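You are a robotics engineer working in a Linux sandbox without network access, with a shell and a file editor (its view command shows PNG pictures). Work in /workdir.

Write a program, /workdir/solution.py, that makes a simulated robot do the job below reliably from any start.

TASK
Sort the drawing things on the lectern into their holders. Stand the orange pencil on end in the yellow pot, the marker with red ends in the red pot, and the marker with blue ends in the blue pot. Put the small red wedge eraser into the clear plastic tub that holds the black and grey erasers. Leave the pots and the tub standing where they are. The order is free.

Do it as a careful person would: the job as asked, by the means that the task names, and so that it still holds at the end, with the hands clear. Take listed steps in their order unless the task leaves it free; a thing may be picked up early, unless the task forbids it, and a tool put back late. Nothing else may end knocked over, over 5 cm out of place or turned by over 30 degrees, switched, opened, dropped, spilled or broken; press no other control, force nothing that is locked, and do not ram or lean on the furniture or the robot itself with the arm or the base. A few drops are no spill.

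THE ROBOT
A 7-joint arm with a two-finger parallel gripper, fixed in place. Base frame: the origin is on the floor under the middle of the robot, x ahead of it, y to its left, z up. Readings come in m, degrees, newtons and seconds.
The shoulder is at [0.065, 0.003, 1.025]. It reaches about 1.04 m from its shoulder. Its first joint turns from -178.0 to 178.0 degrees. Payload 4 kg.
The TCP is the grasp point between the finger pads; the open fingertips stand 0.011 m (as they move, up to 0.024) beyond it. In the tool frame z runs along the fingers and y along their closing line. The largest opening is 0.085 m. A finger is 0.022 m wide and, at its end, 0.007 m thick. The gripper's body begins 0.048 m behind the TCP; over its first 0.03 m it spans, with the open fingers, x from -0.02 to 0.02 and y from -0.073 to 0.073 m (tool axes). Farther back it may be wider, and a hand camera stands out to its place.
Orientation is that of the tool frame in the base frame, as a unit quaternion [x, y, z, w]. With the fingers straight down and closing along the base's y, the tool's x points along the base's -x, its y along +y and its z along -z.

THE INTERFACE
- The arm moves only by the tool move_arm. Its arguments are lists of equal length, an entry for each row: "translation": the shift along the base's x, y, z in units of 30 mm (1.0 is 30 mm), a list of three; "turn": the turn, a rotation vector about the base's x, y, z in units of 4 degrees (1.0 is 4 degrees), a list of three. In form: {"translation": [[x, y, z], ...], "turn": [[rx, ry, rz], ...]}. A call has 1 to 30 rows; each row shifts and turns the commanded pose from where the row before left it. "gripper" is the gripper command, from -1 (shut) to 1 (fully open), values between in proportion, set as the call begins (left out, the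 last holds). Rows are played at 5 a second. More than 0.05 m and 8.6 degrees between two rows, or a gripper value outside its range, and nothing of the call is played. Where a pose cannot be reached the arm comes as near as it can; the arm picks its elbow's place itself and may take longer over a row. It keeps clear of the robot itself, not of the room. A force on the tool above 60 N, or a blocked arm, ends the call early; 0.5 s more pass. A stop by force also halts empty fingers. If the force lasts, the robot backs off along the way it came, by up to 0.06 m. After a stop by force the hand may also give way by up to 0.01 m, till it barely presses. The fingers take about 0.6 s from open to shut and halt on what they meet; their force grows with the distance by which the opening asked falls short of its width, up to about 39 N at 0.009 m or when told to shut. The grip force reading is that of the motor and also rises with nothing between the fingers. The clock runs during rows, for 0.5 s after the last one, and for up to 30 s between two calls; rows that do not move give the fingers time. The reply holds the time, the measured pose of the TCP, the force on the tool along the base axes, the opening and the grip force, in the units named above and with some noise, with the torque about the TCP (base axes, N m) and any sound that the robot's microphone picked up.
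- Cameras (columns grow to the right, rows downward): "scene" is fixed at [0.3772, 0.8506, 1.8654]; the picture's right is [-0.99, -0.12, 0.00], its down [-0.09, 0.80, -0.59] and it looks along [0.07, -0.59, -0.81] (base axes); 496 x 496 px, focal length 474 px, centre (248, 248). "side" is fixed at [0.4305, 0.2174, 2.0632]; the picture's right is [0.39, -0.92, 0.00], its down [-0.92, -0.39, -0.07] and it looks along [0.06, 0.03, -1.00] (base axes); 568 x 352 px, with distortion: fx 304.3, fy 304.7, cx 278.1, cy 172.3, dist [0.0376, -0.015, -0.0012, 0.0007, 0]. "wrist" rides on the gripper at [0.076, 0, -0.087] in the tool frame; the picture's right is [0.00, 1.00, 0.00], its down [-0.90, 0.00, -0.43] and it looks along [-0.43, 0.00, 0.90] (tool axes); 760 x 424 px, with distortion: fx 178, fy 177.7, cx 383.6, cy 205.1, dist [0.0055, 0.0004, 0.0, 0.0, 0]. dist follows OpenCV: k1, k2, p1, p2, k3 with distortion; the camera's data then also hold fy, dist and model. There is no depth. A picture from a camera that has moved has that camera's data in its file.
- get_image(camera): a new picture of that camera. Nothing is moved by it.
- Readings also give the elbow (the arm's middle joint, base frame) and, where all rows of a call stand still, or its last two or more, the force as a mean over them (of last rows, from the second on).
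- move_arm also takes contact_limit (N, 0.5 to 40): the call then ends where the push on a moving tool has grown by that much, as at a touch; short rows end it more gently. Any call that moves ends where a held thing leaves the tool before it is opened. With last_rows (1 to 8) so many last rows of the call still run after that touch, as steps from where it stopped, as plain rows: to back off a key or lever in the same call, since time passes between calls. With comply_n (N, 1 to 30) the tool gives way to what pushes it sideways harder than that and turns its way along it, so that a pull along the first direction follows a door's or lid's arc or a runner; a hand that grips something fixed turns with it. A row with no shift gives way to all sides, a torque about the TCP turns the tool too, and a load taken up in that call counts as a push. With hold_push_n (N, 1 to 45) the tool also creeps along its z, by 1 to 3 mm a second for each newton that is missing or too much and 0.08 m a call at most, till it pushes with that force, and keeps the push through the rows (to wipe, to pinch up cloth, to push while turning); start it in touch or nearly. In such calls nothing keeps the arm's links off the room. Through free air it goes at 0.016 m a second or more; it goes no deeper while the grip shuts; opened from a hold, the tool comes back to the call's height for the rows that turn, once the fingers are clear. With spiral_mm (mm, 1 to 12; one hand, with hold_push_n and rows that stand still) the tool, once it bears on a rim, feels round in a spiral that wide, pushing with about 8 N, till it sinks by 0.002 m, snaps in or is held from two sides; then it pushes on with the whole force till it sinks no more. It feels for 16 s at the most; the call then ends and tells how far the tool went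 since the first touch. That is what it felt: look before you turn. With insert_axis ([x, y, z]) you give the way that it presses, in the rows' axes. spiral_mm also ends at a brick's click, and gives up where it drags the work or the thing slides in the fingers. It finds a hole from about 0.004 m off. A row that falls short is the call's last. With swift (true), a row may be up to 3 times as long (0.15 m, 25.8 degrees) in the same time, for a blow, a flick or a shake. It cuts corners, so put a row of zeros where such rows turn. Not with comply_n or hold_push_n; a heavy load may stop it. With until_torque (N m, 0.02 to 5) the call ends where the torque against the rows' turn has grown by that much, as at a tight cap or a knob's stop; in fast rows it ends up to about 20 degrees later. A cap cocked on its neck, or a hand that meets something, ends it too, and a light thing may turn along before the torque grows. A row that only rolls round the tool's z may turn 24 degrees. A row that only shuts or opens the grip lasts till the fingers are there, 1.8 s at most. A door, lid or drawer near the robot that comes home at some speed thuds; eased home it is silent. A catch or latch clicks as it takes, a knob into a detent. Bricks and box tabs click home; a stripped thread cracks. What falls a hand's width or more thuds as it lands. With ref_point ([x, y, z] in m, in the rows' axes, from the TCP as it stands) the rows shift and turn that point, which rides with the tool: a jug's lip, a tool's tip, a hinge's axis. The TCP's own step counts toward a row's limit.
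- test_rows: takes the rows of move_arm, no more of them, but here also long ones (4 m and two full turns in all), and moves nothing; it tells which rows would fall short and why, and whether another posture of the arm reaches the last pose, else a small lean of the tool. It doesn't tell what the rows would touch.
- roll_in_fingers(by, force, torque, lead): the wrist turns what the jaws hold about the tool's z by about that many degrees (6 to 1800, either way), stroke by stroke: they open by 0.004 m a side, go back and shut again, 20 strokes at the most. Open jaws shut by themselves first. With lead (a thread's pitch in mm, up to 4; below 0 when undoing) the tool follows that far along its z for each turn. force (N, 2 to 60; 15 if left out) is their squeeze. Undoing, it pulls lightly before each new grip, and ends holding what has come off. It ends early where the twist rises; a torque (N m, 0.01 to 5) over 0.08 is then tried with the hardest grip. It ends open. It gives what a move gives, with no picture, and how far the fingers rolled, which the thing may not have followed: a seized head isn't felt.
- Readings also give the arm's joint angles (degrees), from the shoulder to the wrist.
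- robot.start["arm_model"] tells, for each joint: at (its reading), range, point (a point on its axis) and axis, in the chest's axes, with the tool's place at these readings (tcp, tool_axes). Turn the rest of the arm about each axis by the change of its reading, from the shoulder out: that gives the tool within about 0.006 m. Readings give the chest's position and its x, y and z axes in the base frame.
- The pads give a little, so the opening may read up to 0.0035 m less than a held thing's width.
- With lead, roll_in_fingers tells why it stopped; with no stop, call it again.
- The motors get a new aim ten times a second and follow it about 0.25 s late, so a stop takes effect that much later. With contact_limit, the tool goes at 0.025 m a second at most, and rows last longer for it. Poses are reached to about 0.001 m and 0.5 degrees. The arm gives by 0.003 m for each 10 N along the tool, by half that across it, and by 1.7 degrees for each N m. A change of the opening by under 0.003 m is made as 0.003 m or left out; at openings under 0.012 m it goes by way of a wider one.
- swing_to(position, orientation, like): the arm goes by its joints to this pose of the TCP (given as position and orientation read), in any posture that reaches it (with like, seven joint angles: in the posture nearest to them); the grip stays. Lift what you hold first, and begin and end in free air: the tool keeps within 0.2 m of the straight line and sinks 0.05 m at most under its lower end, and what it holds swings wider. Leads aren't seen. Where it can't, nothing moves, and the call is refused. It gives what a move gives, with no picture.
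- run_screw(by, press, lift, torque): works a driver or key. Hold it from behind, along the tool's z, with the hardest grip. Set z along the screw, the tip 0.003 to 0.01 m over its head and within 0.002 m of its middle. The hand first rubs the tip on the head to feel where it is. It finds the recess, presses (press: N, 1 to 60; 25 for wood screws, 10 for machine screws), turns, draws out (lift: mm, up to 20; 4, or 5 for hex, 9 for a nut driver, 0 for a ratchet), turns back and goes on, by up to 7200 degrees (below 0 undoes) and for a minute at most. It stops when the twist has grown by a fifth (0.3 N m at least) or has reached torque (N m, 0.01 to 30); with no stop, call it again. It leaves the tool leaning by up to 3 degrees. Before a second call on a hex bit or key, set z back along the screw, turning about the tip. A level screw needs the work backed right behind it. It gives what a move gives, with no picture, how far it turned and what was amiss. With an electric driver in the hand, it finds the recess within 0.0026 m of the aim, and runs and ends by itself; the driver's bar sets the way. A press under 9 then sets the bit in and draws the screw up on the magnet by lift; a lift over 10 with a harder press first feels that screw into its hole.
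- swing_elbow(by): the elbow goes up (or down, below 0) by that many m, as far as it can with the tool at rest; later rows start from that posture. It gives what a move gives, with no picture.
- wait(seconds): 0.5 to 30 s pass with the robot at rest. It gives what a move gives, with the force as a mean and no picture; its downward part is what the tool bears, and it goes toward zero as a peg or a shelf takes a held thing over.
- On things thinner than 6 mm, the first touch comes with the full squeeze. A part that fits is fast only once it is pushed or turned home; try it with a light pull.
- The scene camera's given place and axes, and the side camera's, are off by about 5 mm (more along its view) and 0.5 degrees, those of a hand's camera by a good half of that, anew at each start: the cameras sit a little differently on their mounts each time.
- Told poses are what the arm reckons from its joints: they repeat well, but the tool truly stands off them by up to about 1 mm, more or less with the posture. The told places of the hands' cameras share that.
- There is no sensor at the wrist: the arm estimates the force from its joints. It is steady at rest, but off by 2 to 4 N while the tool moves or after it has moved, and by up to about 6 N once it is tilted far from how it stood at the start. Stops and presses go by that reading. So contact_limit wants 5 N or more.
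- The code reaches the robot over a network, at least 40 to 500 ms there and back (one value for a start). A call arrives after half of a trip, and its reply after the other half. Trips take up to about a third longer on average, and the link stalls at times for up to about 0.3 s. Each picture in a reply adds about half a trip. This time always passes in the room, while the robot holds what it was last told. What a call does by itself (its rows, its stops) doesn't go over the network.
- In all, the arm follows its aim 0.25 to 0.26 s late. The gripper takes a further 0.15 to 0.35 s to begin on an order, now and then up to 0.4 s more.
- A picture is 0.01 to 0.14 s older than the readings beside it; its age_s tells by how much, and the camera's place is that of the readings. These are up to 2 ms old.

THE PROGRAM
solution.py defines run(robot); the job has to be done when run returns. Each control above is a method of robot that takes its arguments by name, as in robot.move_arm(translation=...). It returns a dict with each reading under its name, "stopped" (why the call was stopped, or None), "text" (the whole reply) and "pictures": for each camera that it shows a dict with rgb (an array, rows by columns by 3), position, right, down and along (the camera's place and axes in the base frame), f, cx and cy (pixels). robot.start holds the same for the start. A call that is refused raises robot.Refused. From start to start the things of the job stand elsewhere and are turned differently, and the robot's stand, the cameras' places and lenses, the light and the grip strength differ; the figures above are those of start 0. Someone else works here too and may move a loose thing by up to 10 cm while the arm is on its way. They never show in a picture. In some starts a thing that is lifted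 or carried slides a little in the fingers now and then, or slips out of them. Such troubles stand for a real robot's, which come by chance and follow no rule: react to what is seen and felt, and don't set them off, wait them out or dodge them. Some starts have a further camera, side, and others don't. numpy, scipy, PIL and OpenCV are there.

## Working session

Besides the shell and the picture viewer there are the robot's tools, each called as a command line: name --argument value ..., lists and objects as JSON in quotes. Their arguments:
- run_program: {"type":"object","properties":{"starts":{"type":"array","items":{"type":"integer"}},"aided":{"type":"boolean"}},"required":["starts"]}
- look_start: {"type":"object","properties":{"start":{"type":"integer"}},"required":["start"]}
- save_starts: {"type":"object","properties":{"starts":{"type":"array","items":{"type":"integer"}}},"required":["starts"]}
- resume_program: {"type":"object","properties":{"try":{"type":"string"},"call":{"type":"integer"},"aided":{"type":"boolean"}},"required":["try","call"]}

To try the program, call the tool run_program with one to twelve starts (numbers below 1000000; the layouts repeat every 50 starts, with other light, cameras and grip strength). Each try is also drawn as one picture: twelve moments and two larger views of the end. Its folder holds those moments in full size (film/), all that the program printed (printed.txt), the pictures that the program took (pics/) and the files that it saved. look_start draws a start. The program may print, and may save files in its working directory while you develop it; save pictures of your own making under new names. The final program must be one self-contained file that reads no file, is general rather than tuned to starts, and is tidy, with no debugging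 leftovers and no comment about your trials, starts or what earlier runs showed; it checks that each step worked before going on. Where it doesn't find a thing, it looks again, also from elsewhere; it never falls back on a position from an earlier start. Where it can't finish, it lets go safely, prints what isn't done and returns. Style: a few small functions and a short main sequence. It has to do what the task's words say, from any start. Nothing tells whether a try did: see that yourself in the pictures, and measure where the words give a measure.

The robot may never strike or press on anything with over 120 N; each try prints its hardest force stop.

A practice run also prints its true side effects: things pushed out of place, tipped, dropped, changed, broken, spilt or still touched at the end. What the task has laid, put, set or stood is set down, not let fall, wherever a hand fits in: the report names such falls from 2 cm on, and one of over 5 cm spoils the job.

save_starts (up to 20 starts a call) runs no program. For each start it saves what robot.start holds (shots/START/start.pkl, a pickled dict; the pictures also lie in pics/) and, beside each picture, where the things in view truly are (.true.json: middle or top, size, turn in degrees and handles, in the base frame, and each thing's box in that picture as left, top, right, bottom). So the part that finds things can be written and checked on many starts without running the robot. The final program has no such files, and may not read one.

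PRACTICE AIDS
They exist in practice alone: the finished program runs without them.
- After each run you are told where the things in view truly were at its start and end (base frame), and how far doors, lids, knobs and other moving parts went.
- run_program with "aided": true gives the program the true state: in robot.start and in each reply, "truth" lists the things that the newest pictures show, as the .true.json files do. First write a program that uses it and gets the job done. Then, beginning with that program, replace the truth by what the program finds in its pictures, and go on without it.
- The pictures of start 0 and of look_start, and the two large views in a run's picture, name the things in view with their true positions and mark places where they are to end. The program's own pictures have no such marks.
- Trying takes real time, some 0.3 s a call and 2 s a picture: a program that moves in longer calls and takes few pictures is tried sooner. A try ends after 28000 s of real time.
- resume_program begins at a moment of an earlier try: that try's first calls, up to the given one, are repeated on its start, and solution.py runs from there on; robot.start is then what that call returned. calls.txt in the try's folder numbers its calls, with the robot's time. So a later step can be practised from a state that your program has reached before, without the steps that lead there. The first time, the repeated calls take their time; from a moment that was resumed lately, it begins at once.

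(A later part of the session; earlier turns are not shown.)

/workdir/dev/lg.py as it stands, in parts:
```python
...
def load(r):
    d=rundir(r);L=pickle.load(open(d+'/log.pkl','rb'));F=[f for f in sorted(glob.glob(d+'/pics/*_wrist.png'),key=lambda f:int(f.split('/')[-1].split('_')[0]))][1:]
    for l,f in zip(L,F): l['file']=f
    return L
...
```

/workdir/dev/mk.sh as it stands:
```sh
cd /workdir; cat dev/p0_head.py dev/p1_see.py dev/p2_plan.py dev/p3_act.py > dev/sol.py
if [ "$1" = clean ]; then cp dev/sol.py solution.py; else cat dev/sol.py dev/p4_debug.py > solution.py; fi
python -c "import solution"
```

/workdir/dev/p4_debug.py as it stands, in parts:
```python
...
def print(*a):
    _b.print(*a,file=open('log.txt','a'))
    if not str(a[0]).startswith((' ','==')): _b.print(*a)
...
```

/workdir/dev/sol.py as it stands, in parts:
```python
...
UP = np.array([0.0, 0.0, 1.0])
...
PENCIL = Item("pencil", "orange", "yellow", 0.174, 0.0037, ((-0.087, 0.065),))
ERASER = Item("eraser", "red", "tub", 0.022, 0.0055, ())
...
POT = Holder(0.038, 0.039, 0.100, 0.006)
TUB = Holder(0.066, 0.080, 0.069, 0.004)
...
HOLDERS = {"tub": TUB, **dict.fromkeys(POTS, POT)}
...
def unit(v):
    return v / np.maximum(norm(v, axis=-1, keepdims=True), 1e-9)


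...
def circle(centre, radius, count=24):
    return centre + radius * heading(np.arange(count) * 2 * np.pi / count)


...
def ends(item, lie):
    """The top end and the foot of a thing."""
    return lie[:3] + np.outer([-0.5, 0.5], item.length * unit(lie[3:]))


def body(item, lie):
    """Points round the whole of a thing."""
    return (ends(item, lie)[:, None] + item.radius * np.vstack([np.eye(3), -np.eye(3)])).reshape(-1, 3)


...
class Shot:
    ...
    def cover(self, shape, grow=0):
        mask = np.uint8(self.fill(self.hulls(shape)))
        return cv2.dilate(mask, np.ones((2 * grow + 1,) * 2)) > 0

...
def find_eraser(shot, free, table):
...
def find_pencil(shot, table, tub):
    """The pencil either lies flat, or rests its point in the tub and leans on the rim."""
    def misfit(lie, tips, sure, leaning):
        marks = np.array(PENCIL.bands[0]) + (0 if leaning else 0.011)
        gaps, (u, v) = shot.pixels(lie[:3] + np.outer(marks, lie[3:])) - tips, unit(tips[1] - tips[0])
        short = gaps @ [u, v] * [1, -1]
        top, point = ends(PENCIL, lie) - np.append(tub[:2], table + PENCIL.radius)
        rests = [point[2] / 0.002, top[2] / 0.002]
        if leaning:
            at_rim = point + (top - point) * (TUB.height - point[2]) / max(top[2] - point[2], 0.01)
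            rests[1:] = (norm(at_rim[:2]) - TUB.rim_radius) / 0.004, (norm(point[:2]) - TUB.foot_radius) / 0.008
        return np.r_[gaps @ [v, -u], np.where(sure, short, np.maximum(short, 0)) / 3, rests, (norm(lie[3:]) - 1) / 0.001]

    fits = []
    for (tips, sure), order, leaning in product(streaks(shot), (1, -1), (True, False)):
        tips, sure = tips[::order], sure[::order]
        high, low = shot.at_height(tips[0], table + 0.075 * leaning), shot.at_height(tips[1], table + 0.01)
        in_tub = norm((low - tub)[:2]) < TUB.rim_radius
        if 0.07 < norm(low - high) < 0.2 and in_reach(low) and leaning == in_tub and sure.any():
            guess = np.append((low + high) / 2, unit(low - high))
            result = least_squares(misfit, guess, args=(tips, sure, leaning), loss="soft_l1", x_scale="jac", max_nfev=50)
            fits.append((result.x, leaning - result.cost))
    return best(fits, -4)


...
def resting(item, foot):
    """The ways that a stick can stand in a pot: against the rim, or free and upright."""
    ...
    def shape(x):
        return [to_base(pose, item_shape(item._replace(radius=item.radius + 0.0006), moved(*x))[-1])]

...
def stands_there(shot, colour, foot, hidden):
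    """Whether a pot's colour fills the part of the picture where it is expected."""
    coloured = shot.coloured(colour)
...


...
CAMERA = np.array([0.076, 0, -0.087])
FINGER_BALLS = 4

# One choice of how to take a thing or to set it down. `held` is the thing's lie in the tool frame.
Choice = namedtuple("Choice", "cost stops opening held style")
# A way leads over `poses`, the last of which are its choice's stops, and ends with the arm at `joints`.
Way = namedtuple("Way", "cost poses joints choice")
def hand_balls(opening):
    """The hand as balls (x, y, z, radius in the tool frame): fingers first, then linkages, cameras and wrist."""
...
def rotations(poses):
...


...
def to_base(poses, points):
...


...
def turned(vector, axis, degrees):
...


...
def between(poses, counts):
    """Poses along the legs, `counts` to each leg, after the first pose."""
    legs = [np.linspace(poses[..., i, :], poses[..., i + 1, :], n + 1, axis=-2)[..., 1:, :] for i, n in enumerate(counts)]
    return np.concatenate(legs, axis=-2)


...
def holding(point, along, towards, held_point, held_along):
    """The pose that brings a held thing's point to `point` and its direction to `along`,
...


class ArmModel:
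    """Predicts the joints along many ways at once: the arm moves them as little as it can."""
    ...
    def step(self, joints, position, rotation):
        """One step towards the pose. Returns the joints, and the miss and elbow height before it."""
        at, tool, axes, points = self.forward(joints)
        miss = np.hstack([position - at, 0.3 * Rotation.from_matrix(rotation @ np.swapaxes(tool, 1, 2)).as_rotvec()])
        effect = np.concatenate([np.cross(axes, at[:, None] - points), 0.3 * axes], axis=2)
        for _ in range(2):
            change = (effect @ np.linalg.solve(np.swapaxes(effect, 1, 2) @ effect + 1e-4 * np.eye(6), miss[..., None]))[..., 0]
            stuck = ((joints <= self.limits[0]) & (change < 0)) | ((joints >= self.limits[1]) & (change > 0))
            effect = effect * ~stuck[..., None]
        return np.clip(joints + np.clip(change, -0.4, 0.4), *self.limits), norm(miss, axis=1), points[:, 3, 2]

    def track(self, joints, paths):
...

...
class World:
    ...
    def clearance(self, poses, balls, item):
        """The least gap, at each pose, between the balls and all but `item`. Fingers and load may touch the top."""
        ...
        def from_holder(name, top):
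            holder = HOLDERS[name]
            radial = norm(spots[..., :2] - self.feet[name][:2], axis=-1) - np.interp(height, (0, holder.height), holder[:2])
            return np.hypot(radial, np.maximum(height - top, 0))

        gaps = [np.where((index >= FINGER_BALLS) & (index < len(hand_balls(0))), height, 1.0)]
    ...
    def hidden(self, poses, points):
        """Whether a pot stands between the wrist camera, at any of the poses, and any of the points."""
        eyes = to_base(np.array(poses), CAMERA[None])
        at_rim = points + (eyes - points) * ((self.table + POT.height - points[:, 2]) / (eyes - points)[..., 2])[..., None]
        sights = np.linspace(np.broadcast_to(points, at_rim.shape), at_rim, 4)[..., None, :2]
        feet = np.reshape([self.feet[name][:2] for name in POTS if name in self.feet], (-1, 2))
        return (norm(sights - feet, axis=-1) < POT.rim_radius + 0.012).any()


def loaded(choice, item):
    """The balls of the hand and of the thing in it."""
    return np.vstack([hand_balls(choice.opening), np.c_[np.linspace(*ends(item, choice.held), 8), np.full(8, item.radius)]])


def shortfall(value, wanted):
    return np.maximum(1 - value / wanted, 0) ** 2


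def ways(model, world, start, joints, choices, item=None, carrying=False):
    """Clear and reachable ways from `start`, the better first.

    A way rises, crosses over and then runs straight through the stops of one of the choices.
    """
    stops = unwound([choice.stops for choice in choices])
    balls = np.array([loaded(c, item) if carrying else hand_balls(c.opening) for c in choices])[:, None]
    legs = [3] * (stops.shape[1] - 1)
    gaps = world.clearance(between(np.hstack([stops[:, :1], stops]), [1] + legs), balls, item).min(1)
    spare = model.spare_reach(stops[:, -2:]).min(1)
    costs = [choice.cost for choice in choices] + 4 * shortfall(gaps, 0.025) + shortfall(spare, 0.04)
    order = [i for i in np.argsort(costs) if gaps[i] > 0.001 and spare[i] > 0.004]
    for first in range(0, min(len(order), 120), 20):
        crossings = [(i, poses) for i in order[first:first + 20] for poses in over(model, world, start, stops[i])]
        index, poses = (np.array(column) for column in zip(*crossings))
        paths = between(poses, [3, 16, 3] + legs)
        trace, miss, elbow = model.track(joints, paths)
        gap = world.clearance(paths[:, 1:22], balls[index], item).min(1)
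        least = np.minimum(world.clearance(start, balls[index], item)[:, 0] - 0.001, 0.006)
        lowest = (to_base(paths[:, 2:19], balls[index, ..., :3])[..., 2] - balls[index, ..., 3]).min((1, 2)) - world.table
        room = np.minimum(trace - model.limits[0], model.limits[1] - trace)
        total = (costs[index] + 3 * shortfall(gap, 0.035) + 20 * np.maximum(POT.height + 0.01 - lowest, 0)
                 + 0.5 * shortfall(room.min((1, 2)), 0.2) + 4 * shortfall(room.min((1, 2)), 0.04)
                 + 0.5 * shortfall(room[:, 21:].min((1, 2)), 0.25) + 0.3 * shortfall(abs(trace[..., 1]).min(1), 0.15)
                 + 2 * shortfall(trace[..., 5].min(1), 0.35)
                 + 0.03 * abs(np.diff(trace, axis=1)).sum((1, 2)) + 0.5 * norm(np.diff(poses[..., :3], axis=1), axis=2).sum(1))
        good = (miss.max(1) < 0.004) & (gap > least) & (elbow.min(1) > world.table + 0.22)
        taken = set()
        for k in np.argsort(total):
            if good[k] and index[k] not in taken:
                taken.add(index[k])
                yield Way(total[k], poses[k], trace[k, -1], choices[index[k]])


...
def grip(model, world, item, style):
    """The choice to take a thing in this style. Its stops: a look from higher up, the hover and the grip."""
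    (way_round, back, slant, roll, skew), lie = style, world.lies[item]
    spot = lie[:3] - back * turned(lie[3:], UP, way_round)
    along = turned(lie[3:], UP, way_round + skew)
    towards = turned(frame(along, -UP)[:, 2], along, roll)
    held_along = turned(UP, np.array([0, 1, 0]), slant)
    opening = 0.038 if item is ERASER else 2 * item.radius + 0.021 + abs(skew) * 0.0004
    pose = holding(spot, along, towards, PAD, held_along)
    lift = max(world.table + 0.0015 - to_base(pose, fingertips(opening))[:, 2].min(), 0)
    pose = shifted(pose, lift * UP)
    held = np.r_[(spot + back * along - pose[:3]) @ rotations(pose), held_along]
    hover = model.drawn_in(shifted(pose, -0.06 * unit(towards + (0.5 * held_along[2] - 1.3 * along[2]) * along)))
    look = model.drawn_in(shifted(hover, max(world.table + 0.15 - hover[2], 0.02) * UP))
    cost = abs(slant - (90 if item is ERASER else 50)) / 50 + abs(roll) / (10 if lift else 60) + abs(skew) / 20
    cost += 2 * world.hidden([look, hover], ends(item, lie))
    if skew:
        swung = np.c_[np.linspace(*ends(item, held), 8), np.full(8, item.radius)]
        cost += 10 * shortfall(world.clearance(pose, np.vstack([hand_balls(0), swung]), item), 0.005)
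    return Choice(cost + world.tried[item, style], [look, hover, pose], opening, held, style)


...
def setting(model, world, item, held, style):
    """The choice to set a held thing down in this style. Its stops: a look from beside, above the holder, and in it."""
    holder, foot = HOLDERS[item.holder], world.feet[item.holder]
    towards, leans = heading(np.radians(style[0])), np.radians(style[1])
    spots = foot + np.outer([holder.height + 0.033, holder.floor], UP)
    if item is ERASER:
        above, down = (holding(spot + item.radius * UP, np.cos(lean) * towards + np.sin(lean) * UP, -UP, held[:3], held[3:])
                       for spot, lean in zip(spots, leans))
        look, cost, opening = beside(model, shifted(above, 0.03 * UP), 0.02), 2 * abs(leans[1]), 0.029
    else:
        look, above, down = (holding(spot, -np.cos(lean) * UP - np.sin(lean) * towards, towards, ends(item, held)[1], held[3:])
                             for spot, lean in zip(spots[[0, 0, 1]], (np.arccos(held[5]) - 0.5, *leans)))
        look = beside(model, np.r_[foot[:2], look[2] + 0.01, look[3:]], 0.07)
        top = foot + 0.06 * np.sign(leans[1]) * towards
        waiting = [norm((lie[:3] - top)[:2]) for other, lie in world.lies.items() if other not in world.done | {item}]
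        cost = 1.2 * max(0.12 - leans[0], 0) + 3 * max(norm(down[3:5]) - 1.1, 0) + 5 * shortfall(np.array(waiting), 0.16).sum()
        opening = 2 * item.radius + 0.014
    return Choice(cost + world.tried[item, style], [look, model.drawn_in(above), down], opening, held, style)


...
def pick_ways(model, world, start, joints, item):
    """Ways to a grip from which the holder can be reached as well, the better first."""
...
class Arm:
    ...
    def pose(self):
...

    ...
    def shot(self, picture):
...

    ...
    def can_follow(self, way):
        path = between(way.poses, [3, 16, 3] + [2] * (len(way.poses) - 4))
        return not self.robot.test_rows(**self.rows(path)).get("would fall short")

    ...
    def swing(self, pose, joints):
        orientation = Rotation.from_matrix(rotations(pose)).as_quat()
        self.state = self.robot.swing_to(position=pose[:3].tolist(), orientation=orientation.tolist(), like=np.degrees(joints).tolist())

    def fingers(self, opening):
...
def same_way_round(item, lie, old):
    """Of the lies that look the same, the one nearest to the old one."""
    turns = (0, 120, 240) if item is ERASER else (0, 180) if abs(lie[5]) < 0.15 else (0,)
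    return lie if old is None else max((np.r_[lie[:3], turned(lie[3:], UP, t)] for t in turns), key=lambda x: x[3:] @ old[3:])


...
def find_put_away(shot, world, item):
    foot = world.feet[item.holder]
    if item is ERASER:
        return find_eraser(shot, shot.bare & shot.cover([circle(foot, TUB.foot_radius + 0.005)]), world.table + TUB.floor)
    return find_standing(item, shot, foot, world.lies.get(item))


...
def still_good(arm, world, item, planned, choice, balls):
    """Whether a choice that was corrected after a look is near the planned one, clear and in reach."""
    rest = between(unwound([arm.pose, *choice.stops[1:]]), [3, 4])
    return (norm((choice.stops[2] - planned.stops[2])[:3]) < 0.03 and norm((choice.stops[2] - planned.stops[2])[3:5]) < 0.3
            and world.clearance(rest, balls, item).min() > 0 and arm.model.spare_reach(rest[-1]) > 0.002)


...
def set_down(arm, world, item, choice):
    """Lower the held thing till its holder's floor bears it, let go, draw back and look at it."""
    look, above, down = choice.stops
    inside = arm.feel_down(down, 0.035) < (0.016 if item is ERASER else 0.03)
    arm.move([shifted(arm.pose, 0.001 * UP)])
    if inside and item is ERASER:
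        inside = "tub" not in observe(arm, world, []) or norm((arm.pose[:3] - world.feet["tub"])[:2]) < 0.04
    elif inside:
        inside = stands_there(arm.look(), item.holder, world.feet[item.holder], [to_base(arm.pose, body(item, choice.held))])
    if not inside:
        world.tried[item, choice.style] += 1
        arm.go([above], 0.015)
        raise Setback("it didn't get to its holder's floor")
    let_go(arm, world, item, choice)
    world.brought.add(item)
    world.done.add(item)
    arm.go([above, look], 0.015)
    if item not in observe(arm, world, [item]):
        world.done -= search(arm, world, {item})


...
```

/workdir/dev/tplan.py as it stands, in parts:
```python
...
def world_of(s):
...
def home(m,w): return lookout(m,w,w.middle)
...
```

```bash
cd /workdir; cp dev/sol.py dev/sol_before_tidy.py; mkdir -p dev/bak; cp dev/p[0-3]_*.py dev/bak/; python - <<'E'
def sub(path, a, b):
    s=open(path).read(); assert s.count(a)==1,(path,a,s.count(a)); open(path,'w').write(s.replace(a,b))
P1,P2,P3='dev/p1_see.py','dev/p2_plan.py','dev/p3_act.py'
sub(P1,"""        short = gaps @ [u, v] * [1, -1]
""","""        short = gaps @ [u, v] * [1, -1]
        short = np.where(sure, short, np.maximum(short, 0))
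""")
sub(P1,"np.where(sure, short, np.maximum(short, 0)) / 3, rests","short / 3, rests")
sub(P1,"""            guess = np.append((low + high) / 2, unit(low - high))
            result = least_squares(misfit, guess, args=(tips, sure, leaning), loss="soft_l1", x_scale="jac", max_nfev=50)
""","""            result = least_squares(misfit, np.append((low + high) / 2, unit(low - high)),
                                   args=(tips, sure, leaning), loss="soft_l1", x_scale="jac", max_nfev=50)
""")
sub(P2,"""    legs = [np.linspace(poses[..., i, :], poses[..., i + 1, :], n + 1, axis=-2)[..., 1:, :] for i, n in enumerate(counts)]
    return np.concatenate(legs, axis=-2)
""","""    legs = [np.linspace(poses[..., i, :], poses[..., i + 1, :], n + 1, axis=-2) for i, n in enumerate(counts)]
    return np.concatenate([leg[..., 1:, :] for leg in legs], axis=-2)
""")
sub(P2,"""            change = (effect @ np.linalg.solve(np.swapaxes(effect, 1, 2) @ effect + 1e-4 * np.eye(6), miss[..., None]))[..., 0]
""","""            damped = np.swapaxes(effect, 1, 2) @ effect + 1e-4 * np.eye(6)
            change = (effect @ np.linalg.solve(damped, miss[..., None]))[..., 0]
""")
sub(P2,"""            holder = HOLDERS[name]
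            radial = norm(spots[..., :2] - self.feet[name][:2], axis=-1) - np.interp(height, (0, holder.height), holder[:2])
            return np.hypot(radial, np.maximum(height - top, 0))
""","""            wall = np.interp(height, (0, HOLDERS[name].height), HOLDERS[name][:2])
            return np.hypot(norm(spots[..., :2] - self.feet[name][:2], axis=-1) - wall, np.maximum(height - top, 0))
""")
sub(P2,"""        eyes = to_base(np.array(poses), CAMERA[None])
        at_rim = points + (eyes - points) * ((self.table + POT.height - points[:, 2]) / (eyes - points)[..., 2])[..., None]
""","""        rays = to_base(np.array(poses), CAMERA[None]) - points
        at_rim = points + rays * ((self.table + POT.height - points[:, 2]) / rays[..., 2])[..., None]
""")
sub(P2,'''def loaded(choice, item):
    """The balls of the hand and of the thing in it."""
    return np.vstack([hand_balls(choice.opening), np.c_[np.linspace(*ends(item, choice.held), 8), np.full(8, item.radius)]])


def shortfall(value, wanted):
    return np.maximum(1 - value / wanted, 0) ** 2
''','''def loaded(opening, item, held):
    """The balls of the hand and of the thing in it."""
    return np.vstack([hand_balls(opening), np.c_[np.linspace(*ends(item, held), 8), np.full(8, item.radius)]])


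def shortfall(value, wanted):
    return np.maximum(1 - value / wanted, 0) ** 2


def strain(model, trace):
    """The cost of the joints' courses: near their limits, near a straight shoulder or wrist, and far."""
    room = np.minimum(trace - model.limits[0], model.limits[1] - trace).min(2)
    return (0.5 * shortfall(room.min(1), 0.2) + 4 * shortfall(room.min(1), 0.04)
            + 0.5 * shortfall(room[:, FIRST_STOP:].min(1), 0.25)
            + 0.3 * shortfall(abs(trace[..., 1]).min(1), 0.15) + 2 * shortfall(trace[..., 5].min(1), 0.35)
            + 0.03 * abs(np.diff(trace, axis=1)).sum((1, 2)))
''')
sub(P2,"""FINGER_BALLS = 4
""","""FINGER_BALLS = 4
# The poses checked on a way as it rises, crosses over and comes down, and which of them is its first stop.
CROSSING = [3, 16, 3]
FIRST_STOP = sum(CROSSING) - 1
""")
sub(P2,"loaded(c, item) if carrying else hand_balls(c.opening) for c in choices])[:, None]\n",
       "loaded(c.opening, item, c.held) if carrying else hand_balls(c.opening) for c in choices])\n")
sub(P2,"""    gaps = world.clearance(between(np.hstack([stops[:, :1], stops]), [1] + legs), balls, item).min(1)
""","""    gaps = world.clearance(between(np.hstack([stops[:, :1], stops]), [1] + legs), balls[:, None], item).min(1)
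""")
sub(P2,"""        paths = between(poses, [3, 16, 3] + legs)
        trace, miss, elbow = model.track(joints, paths)
        gap = world.clearance(paths[:, 1:22], balls[index], item).min(1)
        least = np.minimum(world.clearance(start, balls[index], item)[:, 0] - 0.001, 0.006)
        lowest = (to_base(paths[:, 2:19], balls[index, ..., :3])[..., 2] - balls[index, ..., 3]).min((1, 2)) - world.table
        room = np.minimum(trace - model.limits[0], model.limits[1] - trace)
        total = (costs[index] + 3 * shortfall(gap, 0.035) + 20 * np.maximum(POT.height + 0.01 - lowest, 0)
                 + 0.5 * shortfall(room.min((1, 2)), 0.2) + 4 * shortfall(room.min((1, 2)), 0.04)
                 + 0.5 * shortfall(room[:, 21:].min((1, 2)), 0.25) + 0.3 * shortfall(abs(trace[..., 1]).min(1), 0.15)
                 + 2 * shortfall(trace[..., 5].min(1), 0.35)
                 + 0.03 * abs(np.diff(trace, axis=1)).sum((1, 2)) + 0.5 * norm(np.diff(poses[..., :3], axis=1), axis=2).sum(1))
        good = (miss.max(1) < 0.004) & (gap > least) & (elbow.min(1) > world.table + 0.22)
        taken = set()
        for k in np.argsort(total):
            if good[k] and index[k] not in taken:
                taken.add(index[k])
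                yield Way(total[k], poses[k], trace[k, -1], choices[index[k]])
""","""        total, ending = judge(model, world, joints, poses, balls[index, None], item)
        total, taken = total + costs[index], set()
        for k in np.argsort(total):
            if np.isfinite(total[k]) and index[k] not in taken:
                taken.add(index[k])
                yield Way(total[k], poses[k], ending[k], choices[index[k]])
""")
sub(P2,'''def ways(model, world, start, joints, choices, item=None, carrying=False):
''','''def judge(model, world, joints, poses, balls, item):
    """The cost of each of these ways, endless where it is barred, and the joints that it ends with."""
    paths = between(poses, CROSSING + [3] * (poses.shape[1] - 4))
    trace, miss, elbow = model.track(joints, paths)
    gap = world.clearance(paths[:, 1:FIRST_STOP + 1], balls, item).min(1)
    least = np.minimum(world.clearance(poses[:, :1], balls, item)[:, 0] - 0.001, 0.006)
    level = paths[:, CROSSING[0] - 1:sum(CROSSING[:2])]
    lowest = (to_base(level, balls[..., :3])[..., 2] - balls[..., 3]).min((1, 2)) - world.table
    length = norm(np.diff(poses[..., :3], axis=1), axis=2).sum(1)
    cost = strain(model, trace) + 3 * shortfall(gap, 0.035) + 20 * np.maximum(POT.height + 0.01 - lowest, 0) + length / 2
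    good = (miss.max(1) < 0.004) & (gap > least) & (elbow.min(1) > world.table + 0.22)
    return np.where(good, cost, np.inf), trace[:, -1]


def ways(model, world, start, joints, choices, item=None, carrying=False):
''')
sub(P2,"""        swung = np.c_[np.linspace(*ends(item, held), 8), np.full(8, item.radius)]
        cost += 10 * shortfall(world.clearance(pose, np.vstack([hand_balls(0), swung]), item), 0.005)
""","""        cost += 10 * shortfall(world.clearance(pose, loaded(0, item, held), item), 0.005)
""")
sub(P2,"""        above, down = (holding(spot + item.radius * UP, np.cos(lean) * towards + np.sin(lean) * UP, -UP, held[:3], held[3:])
                       for spot, lean in zip(spots, leans))
""","""        along = np.cos(leans[1]) * towards + np.sin(leans[1]) * UP
        above, down = (holding(spot + item.radius * UP, along, -UP, held[:3], held[3:]) for spot in spots)
""")
sub(P2,"""        look, above, down = (holding(spot, -np.cos(lean) * UP - np.sin(lean) * towards, towards, ends(item, held)[1], held[3:])
                             for spot, lean in zip(spots[[0, 0, 1]], (np.arccos(held[5]) - 0.5, *leans)))
""","""        alongs = [-np.cos(lean) * UP - np.sin(lean) * towards for lean in (np.arccos(held[5]) - 0.5, *leans)]
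        look, above, down = (holding(spot, along, towards, ends(item, held)[1], held[3:])
                             for spot, along in zip(spots[[0, 0, 1]], alongs))
""")
sub(P2,"""        cost = 1.2 * max(0.12 - leans[0], 0) + 3 * max(norm(down[3:5]) - 1.1, 0) + 5 * shortfall(np.array(waiting), 0.16).sum()
""","""        in_the_way = shortfall(np.array(waiting), 0.16).sum()
        cost = 1.2 * max(0.12 - leans[0], 0) + 3 * max(norm(down[3:5]) - 1.1, 0) + 5 * in_the_way
""")
sub(P3,"between(way.poses, [3, 16, 3] + [2]","between(way.poses, CROSSING + [2]")
sub(P3,"""        orientation = Rotation.from_matrix(rotations(pose)).as_quat()
        self.state = self.robot.swing_to(position=pose[:3].tolist(), orientation=orientation.tolist(), like=np.degrees(joints).tolist())
""","""        orientation, like = Rotation.from_matrix(rotations(pose)).as_quat().tolist(), np.degrees(joints).tolist()
        self.state = self.robot.swing_to(position=pose[:3].tolist(), orientation=orientation, like=like)
""")
sub(P3,"""    return lie if old is None else max((np.r_[lie[:3], turned(lie[3:], UP, t)] for t in turns), key=lambda x: x[3:] @ old[3:])
""","""    alike = [np.r_[lie[:3], turned(lie[3:], UP, turn)] for turn in turns]
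    return lie if old is None else max(alike, key=lambda other: other[3:] @ old[3:])
""")
sub(P3,"""        return find_eraser(shot, shot.bare & shot.cover([circle(foot, TUB.foot_radius + 0.005)]), world.table + TUB.floor)
""","""        floor = shot.cover([circle(foot, TUB.foot_radius + 0.005)])
        return find_eraser(shot, shot.bare & floor, world.table + TUB.floor)
""")
sub(P3,"""    return (norm((choice.stops[2] - planned.stops[2])[:3]) < 0.03 and norm((choice.stops[2] - planned.stops[2])[3:5]) < 0.3
""","""    change = choice.stops[2] - planned.stops[2]
    return (norm(change[:3]) < 0.03 and norm(change[3:5]) < 0.3
""")
sub(P3,"loaded(choice, item)","loaded(choice.opening, item, held)")
sub(P3,"""        inside = stands_there(arm.look(), item.holder, world.feet[item.holder], [to_base(arm.pose, body(item, choice.held))])
""","""        in_front = [to_base(arm.pose, body(item, choice.held))]
        inside = stands_there(arm.look(), item.holder, world.feet[item.holder], in_front)
""")
E
sh dev/mk.sh clean; awk 'length>120{print FILENAME":"FNR": "length": "$0}' dev/p0_head.py dev/p1_see.py dev/p2_plan.py dev/p3_act.py; cat dev/tplan.py
```

```text
dev/p2_plan.py:206: 121:     cost = strain(model, trace) + 3 * shortfall(gap, 0.035) + 20 * np.maximum(POT.height + 0.01 - lowest, 0) + length / 2
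import pickle,json,glob,time,sys,numpy as np
sys.path.insert(0,'dev')
from sol import *
def truth(s):
    th={}
    for f in glob.glob(f'shots/{s}/pics/*.true.json'):
        for t in json.load(open(f))['things']:
            if 'size' in t: th[(t['name'],tuple(t['centre']))]=t
    return list(th.values())
def world_of(s):
    T=truth(s);w=World(np.array([0,0,.945]))
    az=lambda t:np.arctan2(t['centre'][1],t['centre'][0]-.06)
    for n,t in zip(('yellow','red','blue'),sorted([t for t in T if t['name']=='brush pot'],key=lambda t:t['centre'][1])): w.feet[n]=np.r_[t['centre'][:2],.945]
    for t in T:
        if t['name']=='plastic tub': w.feet['tub']=np.r_[t['centre'][:2],.945]
        if t['name']=='drawing pencil': w.lies[PENCIL]=np.r_[t['centre'],heading(np.radians(t['yaw']))*np.cos(.436)-UP*np.sin(.436)]
        if t['name']=='wedge eraser' and t['centre'][2]<.952: w.lies[ERASER]=np.r_[t['centre'],heading(np.radians(t['yaw']))]
    for it,t in zip((RED_MARKER,BLUE_MARKER),sorted([t for t in T if t['name']=='sketch marker'],key=lambda t:t['centre'][1])): w.lies[it]=np.r_[t['centre'],heading(np.radians(t['yaw']))]
    w.middle=np.median([w.feet[c] for c in POTS],axis=0)
    return w
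def home(m,w): return lookout(m,w,w.middle)
def trial(m,w,it):
    p,q=home(m,w);t0=time.time()
    W=pick_ways(m,w,p,q,it)
    if not W: return f'|{it.name[:3]} FAIL {time.time()-t0:.1f}s                              '
    way=W[0];held=way.choice.held
    q2=m.track(way.joints,way.poses[None,-2:-1])[0][0,-1]
    o=next(set_ways(m,w,way.poses[-2],q2,it,held))
    d=rotations(way.poses[-1])@held[3:]; sk=np.degrees(np.arccos(min(1,abs(d@w.lies[it][3:]))))
    s=f'|{it.name[:3]} c{way.cost:.1f}+{o.cost:.1f} b{np.degrees(np.arccos(held[5])):3.0f} r{np.degrees(np.arcsin(rotations(way.poses[-1])[2,1])):3.0f} k{sk:2.0f} g{w.clearance(way.poses[-1],hand_balls(way.choice.opening),it)*1000:2.0f} t{np.degrees(norm(o.poses[-1,3:5])):2.0f} g{w.clearance(o.poses[-1],loaded(o.choice,it),it)*1000:2.0f} {time.time()-t0:.0f}s'
    if it is ERASER: del w.lies[it]
    else: w.lies[it]=resting(it,w.feet[it.holder],unit(-(rotations(o.poses[-1])@held[3:])*[1,1,0]),.015)
    return s
if __name__=='__main__':
  for s in range(int(sys.argv[1]),30,2):
    d=pickle.load(open(f'shots/{s}/start.pkl','rb'));m=ArmModel(d);w=world_of(s);out=f'{s:2d}'
    for it in ITEMS:
        out+=trial(m,w,it); w.done.add(it)
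    print(out,flush=True)
```

```bash
cd /workdir; python - <<'E'
p='dev/p2_plan.py'; s=open(p).read()
a="""    cost = strain(model, trace) + 3 * shortfall(gap, 0.035) + 20 * np.maximum(POT.height + 0.01 - lowest, 0) + length / 2
"""
b="""    too_low = np.maximum(POT.height + 0.01 - lowest, 0)
    cost = strain(model, trace) + 3 * shortfall(gap, 0.035) + 20 * too_low + length / 2
"""
assert a in s; open(p,'w').write(s.replace(a,b))
E
sh dev/mk.sh clean
cat > dev/tequiv.py <<'E'
import sys,pickle,json,glob,importlib,numpy as np
sys.path.insert(0,'dev')
src=open('dev/tplan.py').read().split('def trial')[0]
out={}
for name in ('sol_before_tidy','sol'):
    g={}; exec(src.replace('from sol import',f'from {name} import'),g); r=[]
    for s in (1,6,13,22,27):
        m=g['ArmModel'](pickle.load(open(f'shots/{s}/start.pkl','rb'))); w=g['world_of'](s)
        for it in g['ITEMS']:
            p,q=g['home'](m,w); W=g['pick_ways'](m,w,p,q,it)
            if not W: r.append((s,it.name,None,0,None,0)); continue
            o=next(g['set_ways'](m,w,W[0].poses[-2],W[0].joints,it,W[0].choice.held))
            r.append((s,it.name,W[0].choice.style,round(W[0].cost,6),o.choice.style,round(o.cost,6)))
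    out[name]=r
a,b=out.values(); print(len(a),'same' if a==b else [(x,y) for x,y in zip(a,b) if x!=y]); print([x for x in b if x[2] is None])
E
OMP_NUM_THREADS=1 python dev/tequiv.py; sh dev/mk.sh
```

```text
20 same
[(1, 'eraser', None, 0, None, 0), (6, 'eraser', None, 0, None, 0), (22, 'eraser', None, 0, None, 0), (27, 'eraser', None, 0, None, 0)]
```

```bash
cd /workdir; cat > dev/tera.py <<'E'
exec(open('dev/tplan.py').read().split('def trial')[0])
for s in (1,6,22,27):
    m=ArmModel(pickle.load(open(f'shots/{s}/start.pkl','rb'))); w=world_of(s)
    w.lies[PENCIL]=resting(PENCIL,w.feet['yellow'])[0]; w.done.add(PENCIL)
    print(s,len(pick_ways(m,w,*home(m,w),ERASER)))
E
OMP_NUM_THREADS=1 python dev/tera.py
```

```text
1 1
6 1
22 1
27 1
```

run_program --starts '[500101,731019,90028,123456,999013,400224]'

```text
start 500101: the program ran to its end; ended at 224 s after 131 calls; force stops 0; side effects: none; picture: runs/015_start500101/film.png
truly, at the start (base frame, m): drawing pencil middle [0.66, 0.031, 0.987], turned 90.0 degrees; brush pot middle [0.436, 0.075, 0.995], turned 61.0 degrees; sketch marker middle [0.366, 0.327, 0.952], turned -6.0 degrees; brush pot middle [0.483, 0.198, 0.995], turned 152.0 degrees; sketch marker middle [0.535, 0.653, 0.952], turned 28.0 degrees; brush pot middle [0.563, 0.533, 0.995], turned -155.0 degrees; wedge eraser middle [0.569, 0.297, 0.95], turned 9.0 degrees; plastic tub middle [0.66, 0.045, 0.979], turned -90.0 degrees
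truly, at the end (base frame, m): drawing pencil middle [0.45, 0.064, 1.022], turned 122.0 degrees; brush pot middle [0.436, 0.075, 0.995], turned 61.0 degrees; sketch marker middle [0.498, 0.188, 1.019], turned 136.0 degrees; brush pot middle [0.483, 0.198, 0.995], turned 152.0 degrees; sketch marker middle [0.568, 0.552, 1.02], turned -106.0 degrees; brush pot middle [0.563, 0.533, 0.995], turned -155.0 degrees; wedge eraser middle [0.659, 0.046, 0.954], turned -45.0 degrees; plastic tub middle [0.66, 0.045, 0.979], turned -90.0 degrees; wedge eraser middle [0.635, 0.079, 0.954], turned -144.0 degrees; wedge eraser middle [0.62, 0.032, 0.954], turned -72.0 degrees; wedge eraser middle [0.684, 0.079, 0.954], turned 144.0 degrees; power adapter middle [0.75, 0.19, 0.961], turned -80.0 degrees; wedge eraser middle [0.66, 0.003, 0.954], turned 0.0 degrees; keyboard next key middle [0.688, 0.372, 0.964], slid to -0.0 (shut 0.0, open 0.002); wedge eraser middle [0.7, 0.032, 0.954], turned 72.0 degrees; keyboard plot key middle [0.713, 0.373, 0.964], slid to -0.0 (shut 0.0, open 0.002)
truly, parts that move: keyboard next key slides from 0 (shut) to 2 (open) mm: -0 at the start, -0 to -0 on the way, -0 at the end; keyboard back key slides from 0 (shut) to 2 (open) mm: -0 at the start, -0 to -0 on the way, -0 at the end; keyboard plot key slides from 0 (shut) to 2 (open) mm: -0 at the start, -0 to -0 on the way, -0 at the end; keyboard print key slides from 0 (shut) to 2 (open) mm: -0 at the start, -0 to -0 on the way, -0 at the end; keyboard tray slides from 0 (shut) to 300 (open) mm: 0 at the start, 0 to 0 on the way, 0 at the end; control panel camera button slides from 0 (shut) to 2 (open) mm: -0 at the start, -0 to -0 on the way, -0 at the end; control panel document button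 slides from 0 (shut) to 2 (open) mm: -0 at the start, -0 to -0 on the way, -0 at the end; control panel computer button slides from 0 (shut) to 2 (open) mm: -0 at the start, -0 to -0 on the way, -0 at the end
All four things are in their holders.

start 731019: the program ran to its end; ended at 267 s after 167 calls; force stops 0; side effects: none; picture: runs/015_start731019/film.png
truly, at the start (base frame, m): drawing pencil middle [0.66, 0.031, 0.987], turned 90.0 degrees; brush pot middle [0.472, 0.157, 0.995], turned 16.0 degrees; sketch marker middle [0.343, 0.273, 0.952], turned 113.0 degrees; brush pot middle [0.495, 0.3, 0.995], turned -127.0 degrees; sketch marker middle [0.419, 0.517, 0.952], turned 114.0 degrees; brush pot middle [0.528, 0.506, 0.995], turned -155.0 degrees; wedge eraser middle [0.551, 0.015, 0.95], turned -85.0 degrees; plastic tub middle [0.66, 0.045, 0.979], turned -90.0 degrees; wedge eraser middle [0.62, 0.032, 0.954], turned -72.0 degrees; wedge eraser middle [0.66, 0.003, 0.954], turned 0.0 degrees; wedge eraser middle [0.636, 0.079, 0.954], turned -144.0 degrees
truly, at the end (base frame, m): drawing pencil middle [0.472, 0.173, 1.021], turned -92.0 degrees; brush pot middle [0.472, 0.157, 0.995], turned 16.0 degrees; sketch marker middle [0.512, 0.287, 1.021], turned -28.0 degrees; brush pot middle [0.495, 0.3, 0.995], turned -127.0 degrees; sketch marker middle [0.547, 0.494, 1.021], turned -17.0 degrees; brush pot middle [0.528, 0.506, 0.995], turned -155.0 degrees; wedge eraser middle [0.667, 0.04, 0.954], turned -89.0 degrees; plastic tub middle [0.66, 0.045, 0.979], turned -90.0 degrees; wedge eraser middle [0.635, 0.079, 0.954], turned -144.0 degrees; power adapter middle [0.75, 0.19, 0.961], turned -80.0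 degrees; wedge eraser middle [0.684, 0.079, 0.954], turned 144.0 degrees; wedge eraser middle [0.62, 0.032, 0.954], turned -72.0 degrees; wedge eraser middle [0.7, 0.032, 0.954], turned 72.0 degrees; wedge eraser middle [0.66, 0.003, 0.954], turned 0.0 degrees; keyboard next key middle [0.688, 0.372, 0.964], slid to -0.0 (shut 0.0, open 0.002); keyboard plot key middle [0.713, 0.373, 0.964], slid to -0.0 (shut 0.0, open 0.002)
truly, parts that move: keyboard next key slides from 0 (shut) to 2 (open) mm: -0 at the start, -0 to -0 on the way, -0 at the end; keyboard back key slides from 0 (shut) to 2 (open) mm: -0 at the start, -0 to -0 on the way, -0 at the end; keyboard plot key slides from 0 (shut) to 2 (open) mm: -0 at the start, -0 to -0 on the way, -0 at the end; keyboard print key slides from 0 (shut) to 2 (open) mm: -0 at the start, -0 to -0 on the way, -0 at the end; monitor screen turns from -15 (shut) to 5 (open) degrees: 0.1 at the start, 0.1 to 0.1 on the way, 0.1 at the end
blue marker: there is no clear way
All four things are in their holders.

start 90028: the program ran to its end; ended at 404 s after 260 calls; force stops 0; side effects: none; picture: runs/015_start90028/film.png
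truly, at the start (base frame, m): drawing pencil middle [0.66, 0.031, 0.987], turned 90.0 degrees; brush pot middle [0.384, 0.052, 0.995], turned 55.0 degrees; sketch marker middle [0.4, 0.273, 0.952], turned 127.0 degrees; brush pot middle [0.545, 0.307, 0.995], turned 132.0 degrees; sketch marker middle [0.333, 0.611, 0.952], turned 88.0 degrees; brush pot middle [0.475, 0.518, 0.995], turned 131.0 degrees; wedge eraser middle [0.538, 0.03, 0.95], turned 77.0 degrees; plastic tub middle [0.66, 0.045, 0.979], turned -90.0 degrees; wedge eraser middle [0.62, 0.032, 0.954], turned -72.0 degrees; wedge eraser middle [0.636, 0.079, 0.954], turned -144.0 degrees; wedge eraser middle [0.66, 0.003, 0.954], turned 0.0 degrees; wedge eraser middle [0.684, 0.079, 0.954], turned 144.0 degrees
truly, at the end (base frame, m): drawing pencil middle [0.381, 0.069, 1.022], turned -102.0 degrees; brush pot middle [0.384, 0.052, 0.995], turned 55.0 degrees; sketch marker middle [0.543, 0.328, 1.02], turned 93.0 degrees; brush pot middle [0.545, 0.307, 0.995], turned 132.0 degrees; sketch marker middle [0.496, 0.519, 1.021], turned -180.0 degrees; brush pot middle [0.475, 0.518, 0.995], turned 131.0 degrees; wedge eraser middle [0.659, 0.045, 0.954], turned 106.0 degrees; plastic tub middle [0.66, 0.045, 0.979], turned -90.0 degrees
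truly, parts that move: keyboard next key slides from 0 (shut) to 2 (open) mm: -0 at the start, -0 to -0 on the way, -0 at the end; keyboard plot key slides from 0 (shut) to 2 (open) mm: -0 at the start, -0 to -0 on the way, -0 at the end; keyboard back key slides from 0 (shut) to 2 (open) mm: -0 at the start, -0 to -0 on the way, -0 at the end; keyboard print key slides from 0 (shut) to 2 (open) mm: -0 at the start, -0 to -0 on the way, -0 at the end; monitor screen turns from -15 (shut) to 5 (open) degrees: 0.1 at the start, 0.1 to 0.1 on the way, 0.1 at the end; control panel camera button slides from 0 (shut) to 2 (open) mm: -0 at the start, -0 to -0 on the way, -0 at the end
Not done: pencil

start 123456: the program ran to its end; ended at 216 s after 119 calls; force stops 0; side effects: none; picture: runs/015_start123456/film.png
truly, at the start (base frame, m): drawing pencil middle [0.66, 0.031, 0.987], turned 90.0 degrees; brush pot middle [0.49, 0.066, 0.995], turned 144.0 degrees; sketch marker middle [0.398, 0.256, 0.952], turned -94.0 degrees; brush pot middle [0.537, 0.28, 0.995], turned -174.0 degrees; sketch marker middle [0.447, 0.728, 0.952], turned -93.0 degrees; brush pot middle [0.552, 0.551, 0.995], turned 113.0 degrees; wedge eraser middle [0.473, 0.192, 0.95], turned -33.0 degrees; plastic tub middle [0.66, 0.045, 0.979], turned -90.0 degrees; wedge eraser middle [0.636, 0.079, 0.954], turned -144.0 degrees; wedge eraser middle [0.62, 0.032, 0.954], turned -72.0 degrees; wedge eraser middle [0.684, 0.079, 0.954], turned 144.0 degrees; wedge eraser middle [0.66, 0.003, 0.954], turned 0.0 degrees; wedge eraser middle [0.7, 0.032, 0.954], turned 72.0 degrees; keyboard next key middle [0.688, 0.372, 0.964], slid to -0.0 (shut 0.0, open 0.002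); power adapter middle [0.75, 0.19, 0.961], turned -80.0 degrees; keyboard plot key middle [0.713, 0.373, 0.964], slid to -0.0 (shut 0.0, open 0.002)
truly, at the end (base frame, m): drawing pencil middle [0.493, 0.049, 1.022], turned 118.0 degrees; brush pot middle [0.49, 0.066, 0.995], turned 144.0 degrees; sketch marker middle [0.555, 0.27, 1.02], turned -32.0 degrees; brush pot middle [0.537, 0.28, 0.995], turned -174.0 degrees; sketch marker middle [0.557, 0.571, 1.02], turned 82.0 degrees; brush pot middle [0.552, 0.551, 0.995], turned 113.0 degrees; wedge eraser middle [0.663, 0.045, 0.954], turned -105.0 degrees; plastic tub middle [0.66, 0.045, 0.979], turned -90.0 degrees; keyboard back key middle [0.688, 0.427, 0.964], slid to -0.0 (shut 0.0, open 0.002); keyboard next key middle [0.688, 0.372, 0.964], slid to -0.0 (shut 0.0, open 0.002); keyboard print key middle [0.713, 0.428, 0.964], slid to -0.0 (shut 0.0, open 0.002); keyboard plot key middle [0.713, 0.373, 0.964], slid to -0.0 (shut 0.0, open 0.002); keyboard middle [0.725, 0.568, 0.955], turned -89.0 degrees
truly, parts that move: keyboard next key slides from 0 (shut) to 2 (open) mm: -0 at the start, -0 to -0 on the way, -0 at the end; keyboard plot key slides from 0 (shut) to 2 (open) mm: -0 at the start, -0 to -0 on the way, -0 at the end; keyboard back key slides from 0 (shut) to 2 (open) mm: -0 at the start, -0 to -0 on the way, -0 at the end; keyboard print key slides from 0 (shut) to 2 (open) mm: -0 at the start, -0 to -0 on the way, -0 at the end; control panel camera button slides from 0 (shut) to 2 (open) mm: -0 at the start, -0 to -0 on the way, -0 at the end; control panel document button slides from 0 (shut) to 2 (open) mm: -0 at the start, -0 to -0 on the way, -0 at the end; control panel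 computer button slides from 0 (shut) to 2 (open) mm: -0 at the start, -0 to -0 on the way, -0 at the end; monitor screen turns from -15 (shut) to 5 (open) degrees: 0.1 at the start, 0.1 to 0.1 on the way, 0.1 at the end
All four things are in their holders.

start 999013: the program ran to its end; ended at 222 s after 119 calls; force stops 0; side effects: none; picture: runs/015_start999013/film.png
truly, at the start (base frame, m): drawing pencil middle [0.71, 0.031, 0.987], turned 90.0 degrees; brush pot middle [0.483, 0.17, 0.995], turned 103.0 degrees; sketch marker middle [0.416, 0.324, 0.952], turned 98.0 degrees; brush pot middle [0.532, 0.325, 0.995], turned -137.0 degrees; sketch marker middle [0.506, 0.475, 0.952], turned 161.0 degrees; brush pot middle [0.548, 0.606, 0.995], turned 25.0 degrees; wedge eraser middle [0.559, 0.209, 0.95], turned -141.0 degrees; plastic tub middle [0.71, 0.045, 0.979], turned -90.0 degrees; wedge eraser middle [0.67, 0.032, 0.954], turned -72.0 degrees; wedge eraser middle [0.686, 0.078, 0.954], turned -144.0 degrees; wedge eraser middle [0.71, 0.003, 0.954], turned 0.0 degrees
truly, at the end (base frame, m): drawing pencil middle [0.489, 0.155, 1.022], turned 119.0 degrees; brush pot middle [0.483, 0.17, 0.995], turned 103.0 degrees; sketch marker middle [0.551, 0.314, 1.02], turned -26.0 degrees; brush pot middle [0.532, 0.325, 0.995], turned -137.0 degrees; sketch marker middle [0.555, 0.624, 1.02], turned 72.0 degrees; brush pot middle [0.548, 0.606, 0.995], turned 25.0 degrees; wedge eraser middle [0.709, 0.046, 0.954], turned -150.0 degrees; plastic tub middle [0.71, 0.045, 0.979], turned -90.0 degrees; keyboard back key middle [0.738, 0.427, 0.964], slid to -0.0 (shut 0.0, open 0.002); keyboard next key middle [0.738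, 0.372, 0.964], slid to -0.0 (shut 0.0, open 0.002); keyboard print key middle [0.763, 0.428, 0.964], slid to -0.0 (shut 0.0, open 0.002); keyboard plot key middle [0.763, 0.373, 0.964], slid to -0.0 (shut 0.0, open 0.002)
truly, parts that move: keyboard next key slides from 0 (shut) to 2 (open) mm: -0 at the start, -0 to -0 on the way, -0 at the end; keyboard plot key slides from 0 (shut) to 2 (open) mm: -0 at the start, -0 to -0 on the way, -0 at the end; keyboard back key slides from 0 (shut) to 2 (open) mm: -0 at the start, -0 to -0 on the way, -0 at the end; keyboard print key slides from 0 (shut) to 2 (open) mm: -0 at the start, -0 to -0 on the way, -0 at the end; keyboard tray slides from 0 (shut) to 300 (open) mm: 0 at the start, 0 to 0 on the way, 0 at the end; control panel camera button slides from 0 (shut) to 2 (open) mm: -0 at the start, -0 to -0 on the way, -0 at the end; monitor screen turns from -15 (shut) to 5 (open) degrees: 0.1 at the start, 0.1 to 0.1 on the way, 0.1 at the end; control panel document button slides from 0 (shut) to 2 (open) mm: -0 at the start, -0 to -0 on the way, -0 at the end
All four things are in their holders.

start 400224: the program ran to its end; ended at 230 s after 125 calls; force stops 0; side effects: none; picture: runs/015_start400224/film.png
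truly, at the start (base frame, m): drawing pencil middle [0.71, 0.081, 0.987], turned 90.0 degrees; brush pot middle [0.454, 0.169, 0.995], turned 175.0 degrees; sketch marker middle [0.462, 0.311, 0.952], turned -111.0 degrees; brush pot middle [0.575, 0.358, 0.995], turned 29.0 degrees; sketch marker middle [0.588, 0.699, 0.952], turned 178.0 degrees; brush pot middle [0.563, 0.568, 0.995], turned 177.0 degrees; wedge eraser middle [0.547, 0.195, 0.95], turned 87.0 degrees; plastic tub middle [0.71, 0.095, 0.979], turned -90.0 degrees
truly, at the end (base frame, m): drawing pencil middle [0.466, 0.158, 1.022], turned 122.0 degrees; brush pot middle [0.454, 0.169, 0.995], turned 175.0 degrees; sketch marker middle [0.595, 0.351, 1.021], turned -37.0 degrees; brush pot middle [0.575, 0.358, 0.995], turned 29.0 degrees; sketch marker middle [0.571, 0.589, 1.021], turned 74.0 degrees; brush pot middle [0.563, 0.568, 0.995], turned 178.0 degrees; wedge eraser middle [0.71, 0.104, 0.954], turned -16.0 degrees; plastic tub middle [0.71, 0.095, 0.979], turned -90.0 degrees; keyboard next key middle [0.739, 0.422, 0.964], slid to -0.0 (shut 0.0, open 0.002); keyboard back key middle [0.738, 0.477, 0.964], slid to -0.0 (shut 0.0, open 0.002); keyboard plot key middle [0.763, 0.423, 0.964], slid to -0.0 (shut 0.0, open 0.002); keyboard print key middle [0.763, 0.478, 0.964], slid to -0.0 (shut 0.0, open 0.002)
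truly, parts that move: keyboard next key slides from 0 (shut) to 2 (open) mm: -0 at the start, -0 to -0 on the way, -0 at the end; keyboard plot key slides from 0 (shut) to 2 (open) mm: -0 at the start, -0 to -0 on the way, -0 at the end; keyboard back key slides from 0 (shut) to 2 (open) mm: -0 at the start, -0 to -0 on the way, -0 at the end; keyboard print key slides from 0 (shut) to 2 (open) mm: -0 at the start, -0 to -0 on the way, -0 at the end; control panel camera button slides from 0 (shut) to 2 (open) mm: -0 at the start, -0 to -0 on the way, -0 at the end; control panel document button slides from 0 (shut) to 2 (open) mm: -0 at the start, -0 to -0 on the way, -0 at the end; control panel computer button slides from 0 (shut) to 2 (open) mm: -0 at the start, -0 to -0 on the way, -0 at the end; monitor screen turns from -15 (shut) to 5 (open) degrees: 0.1 at the start, 0.1 to 0.1 on the way, 0.1 at the end
All four things are in their holders.
```

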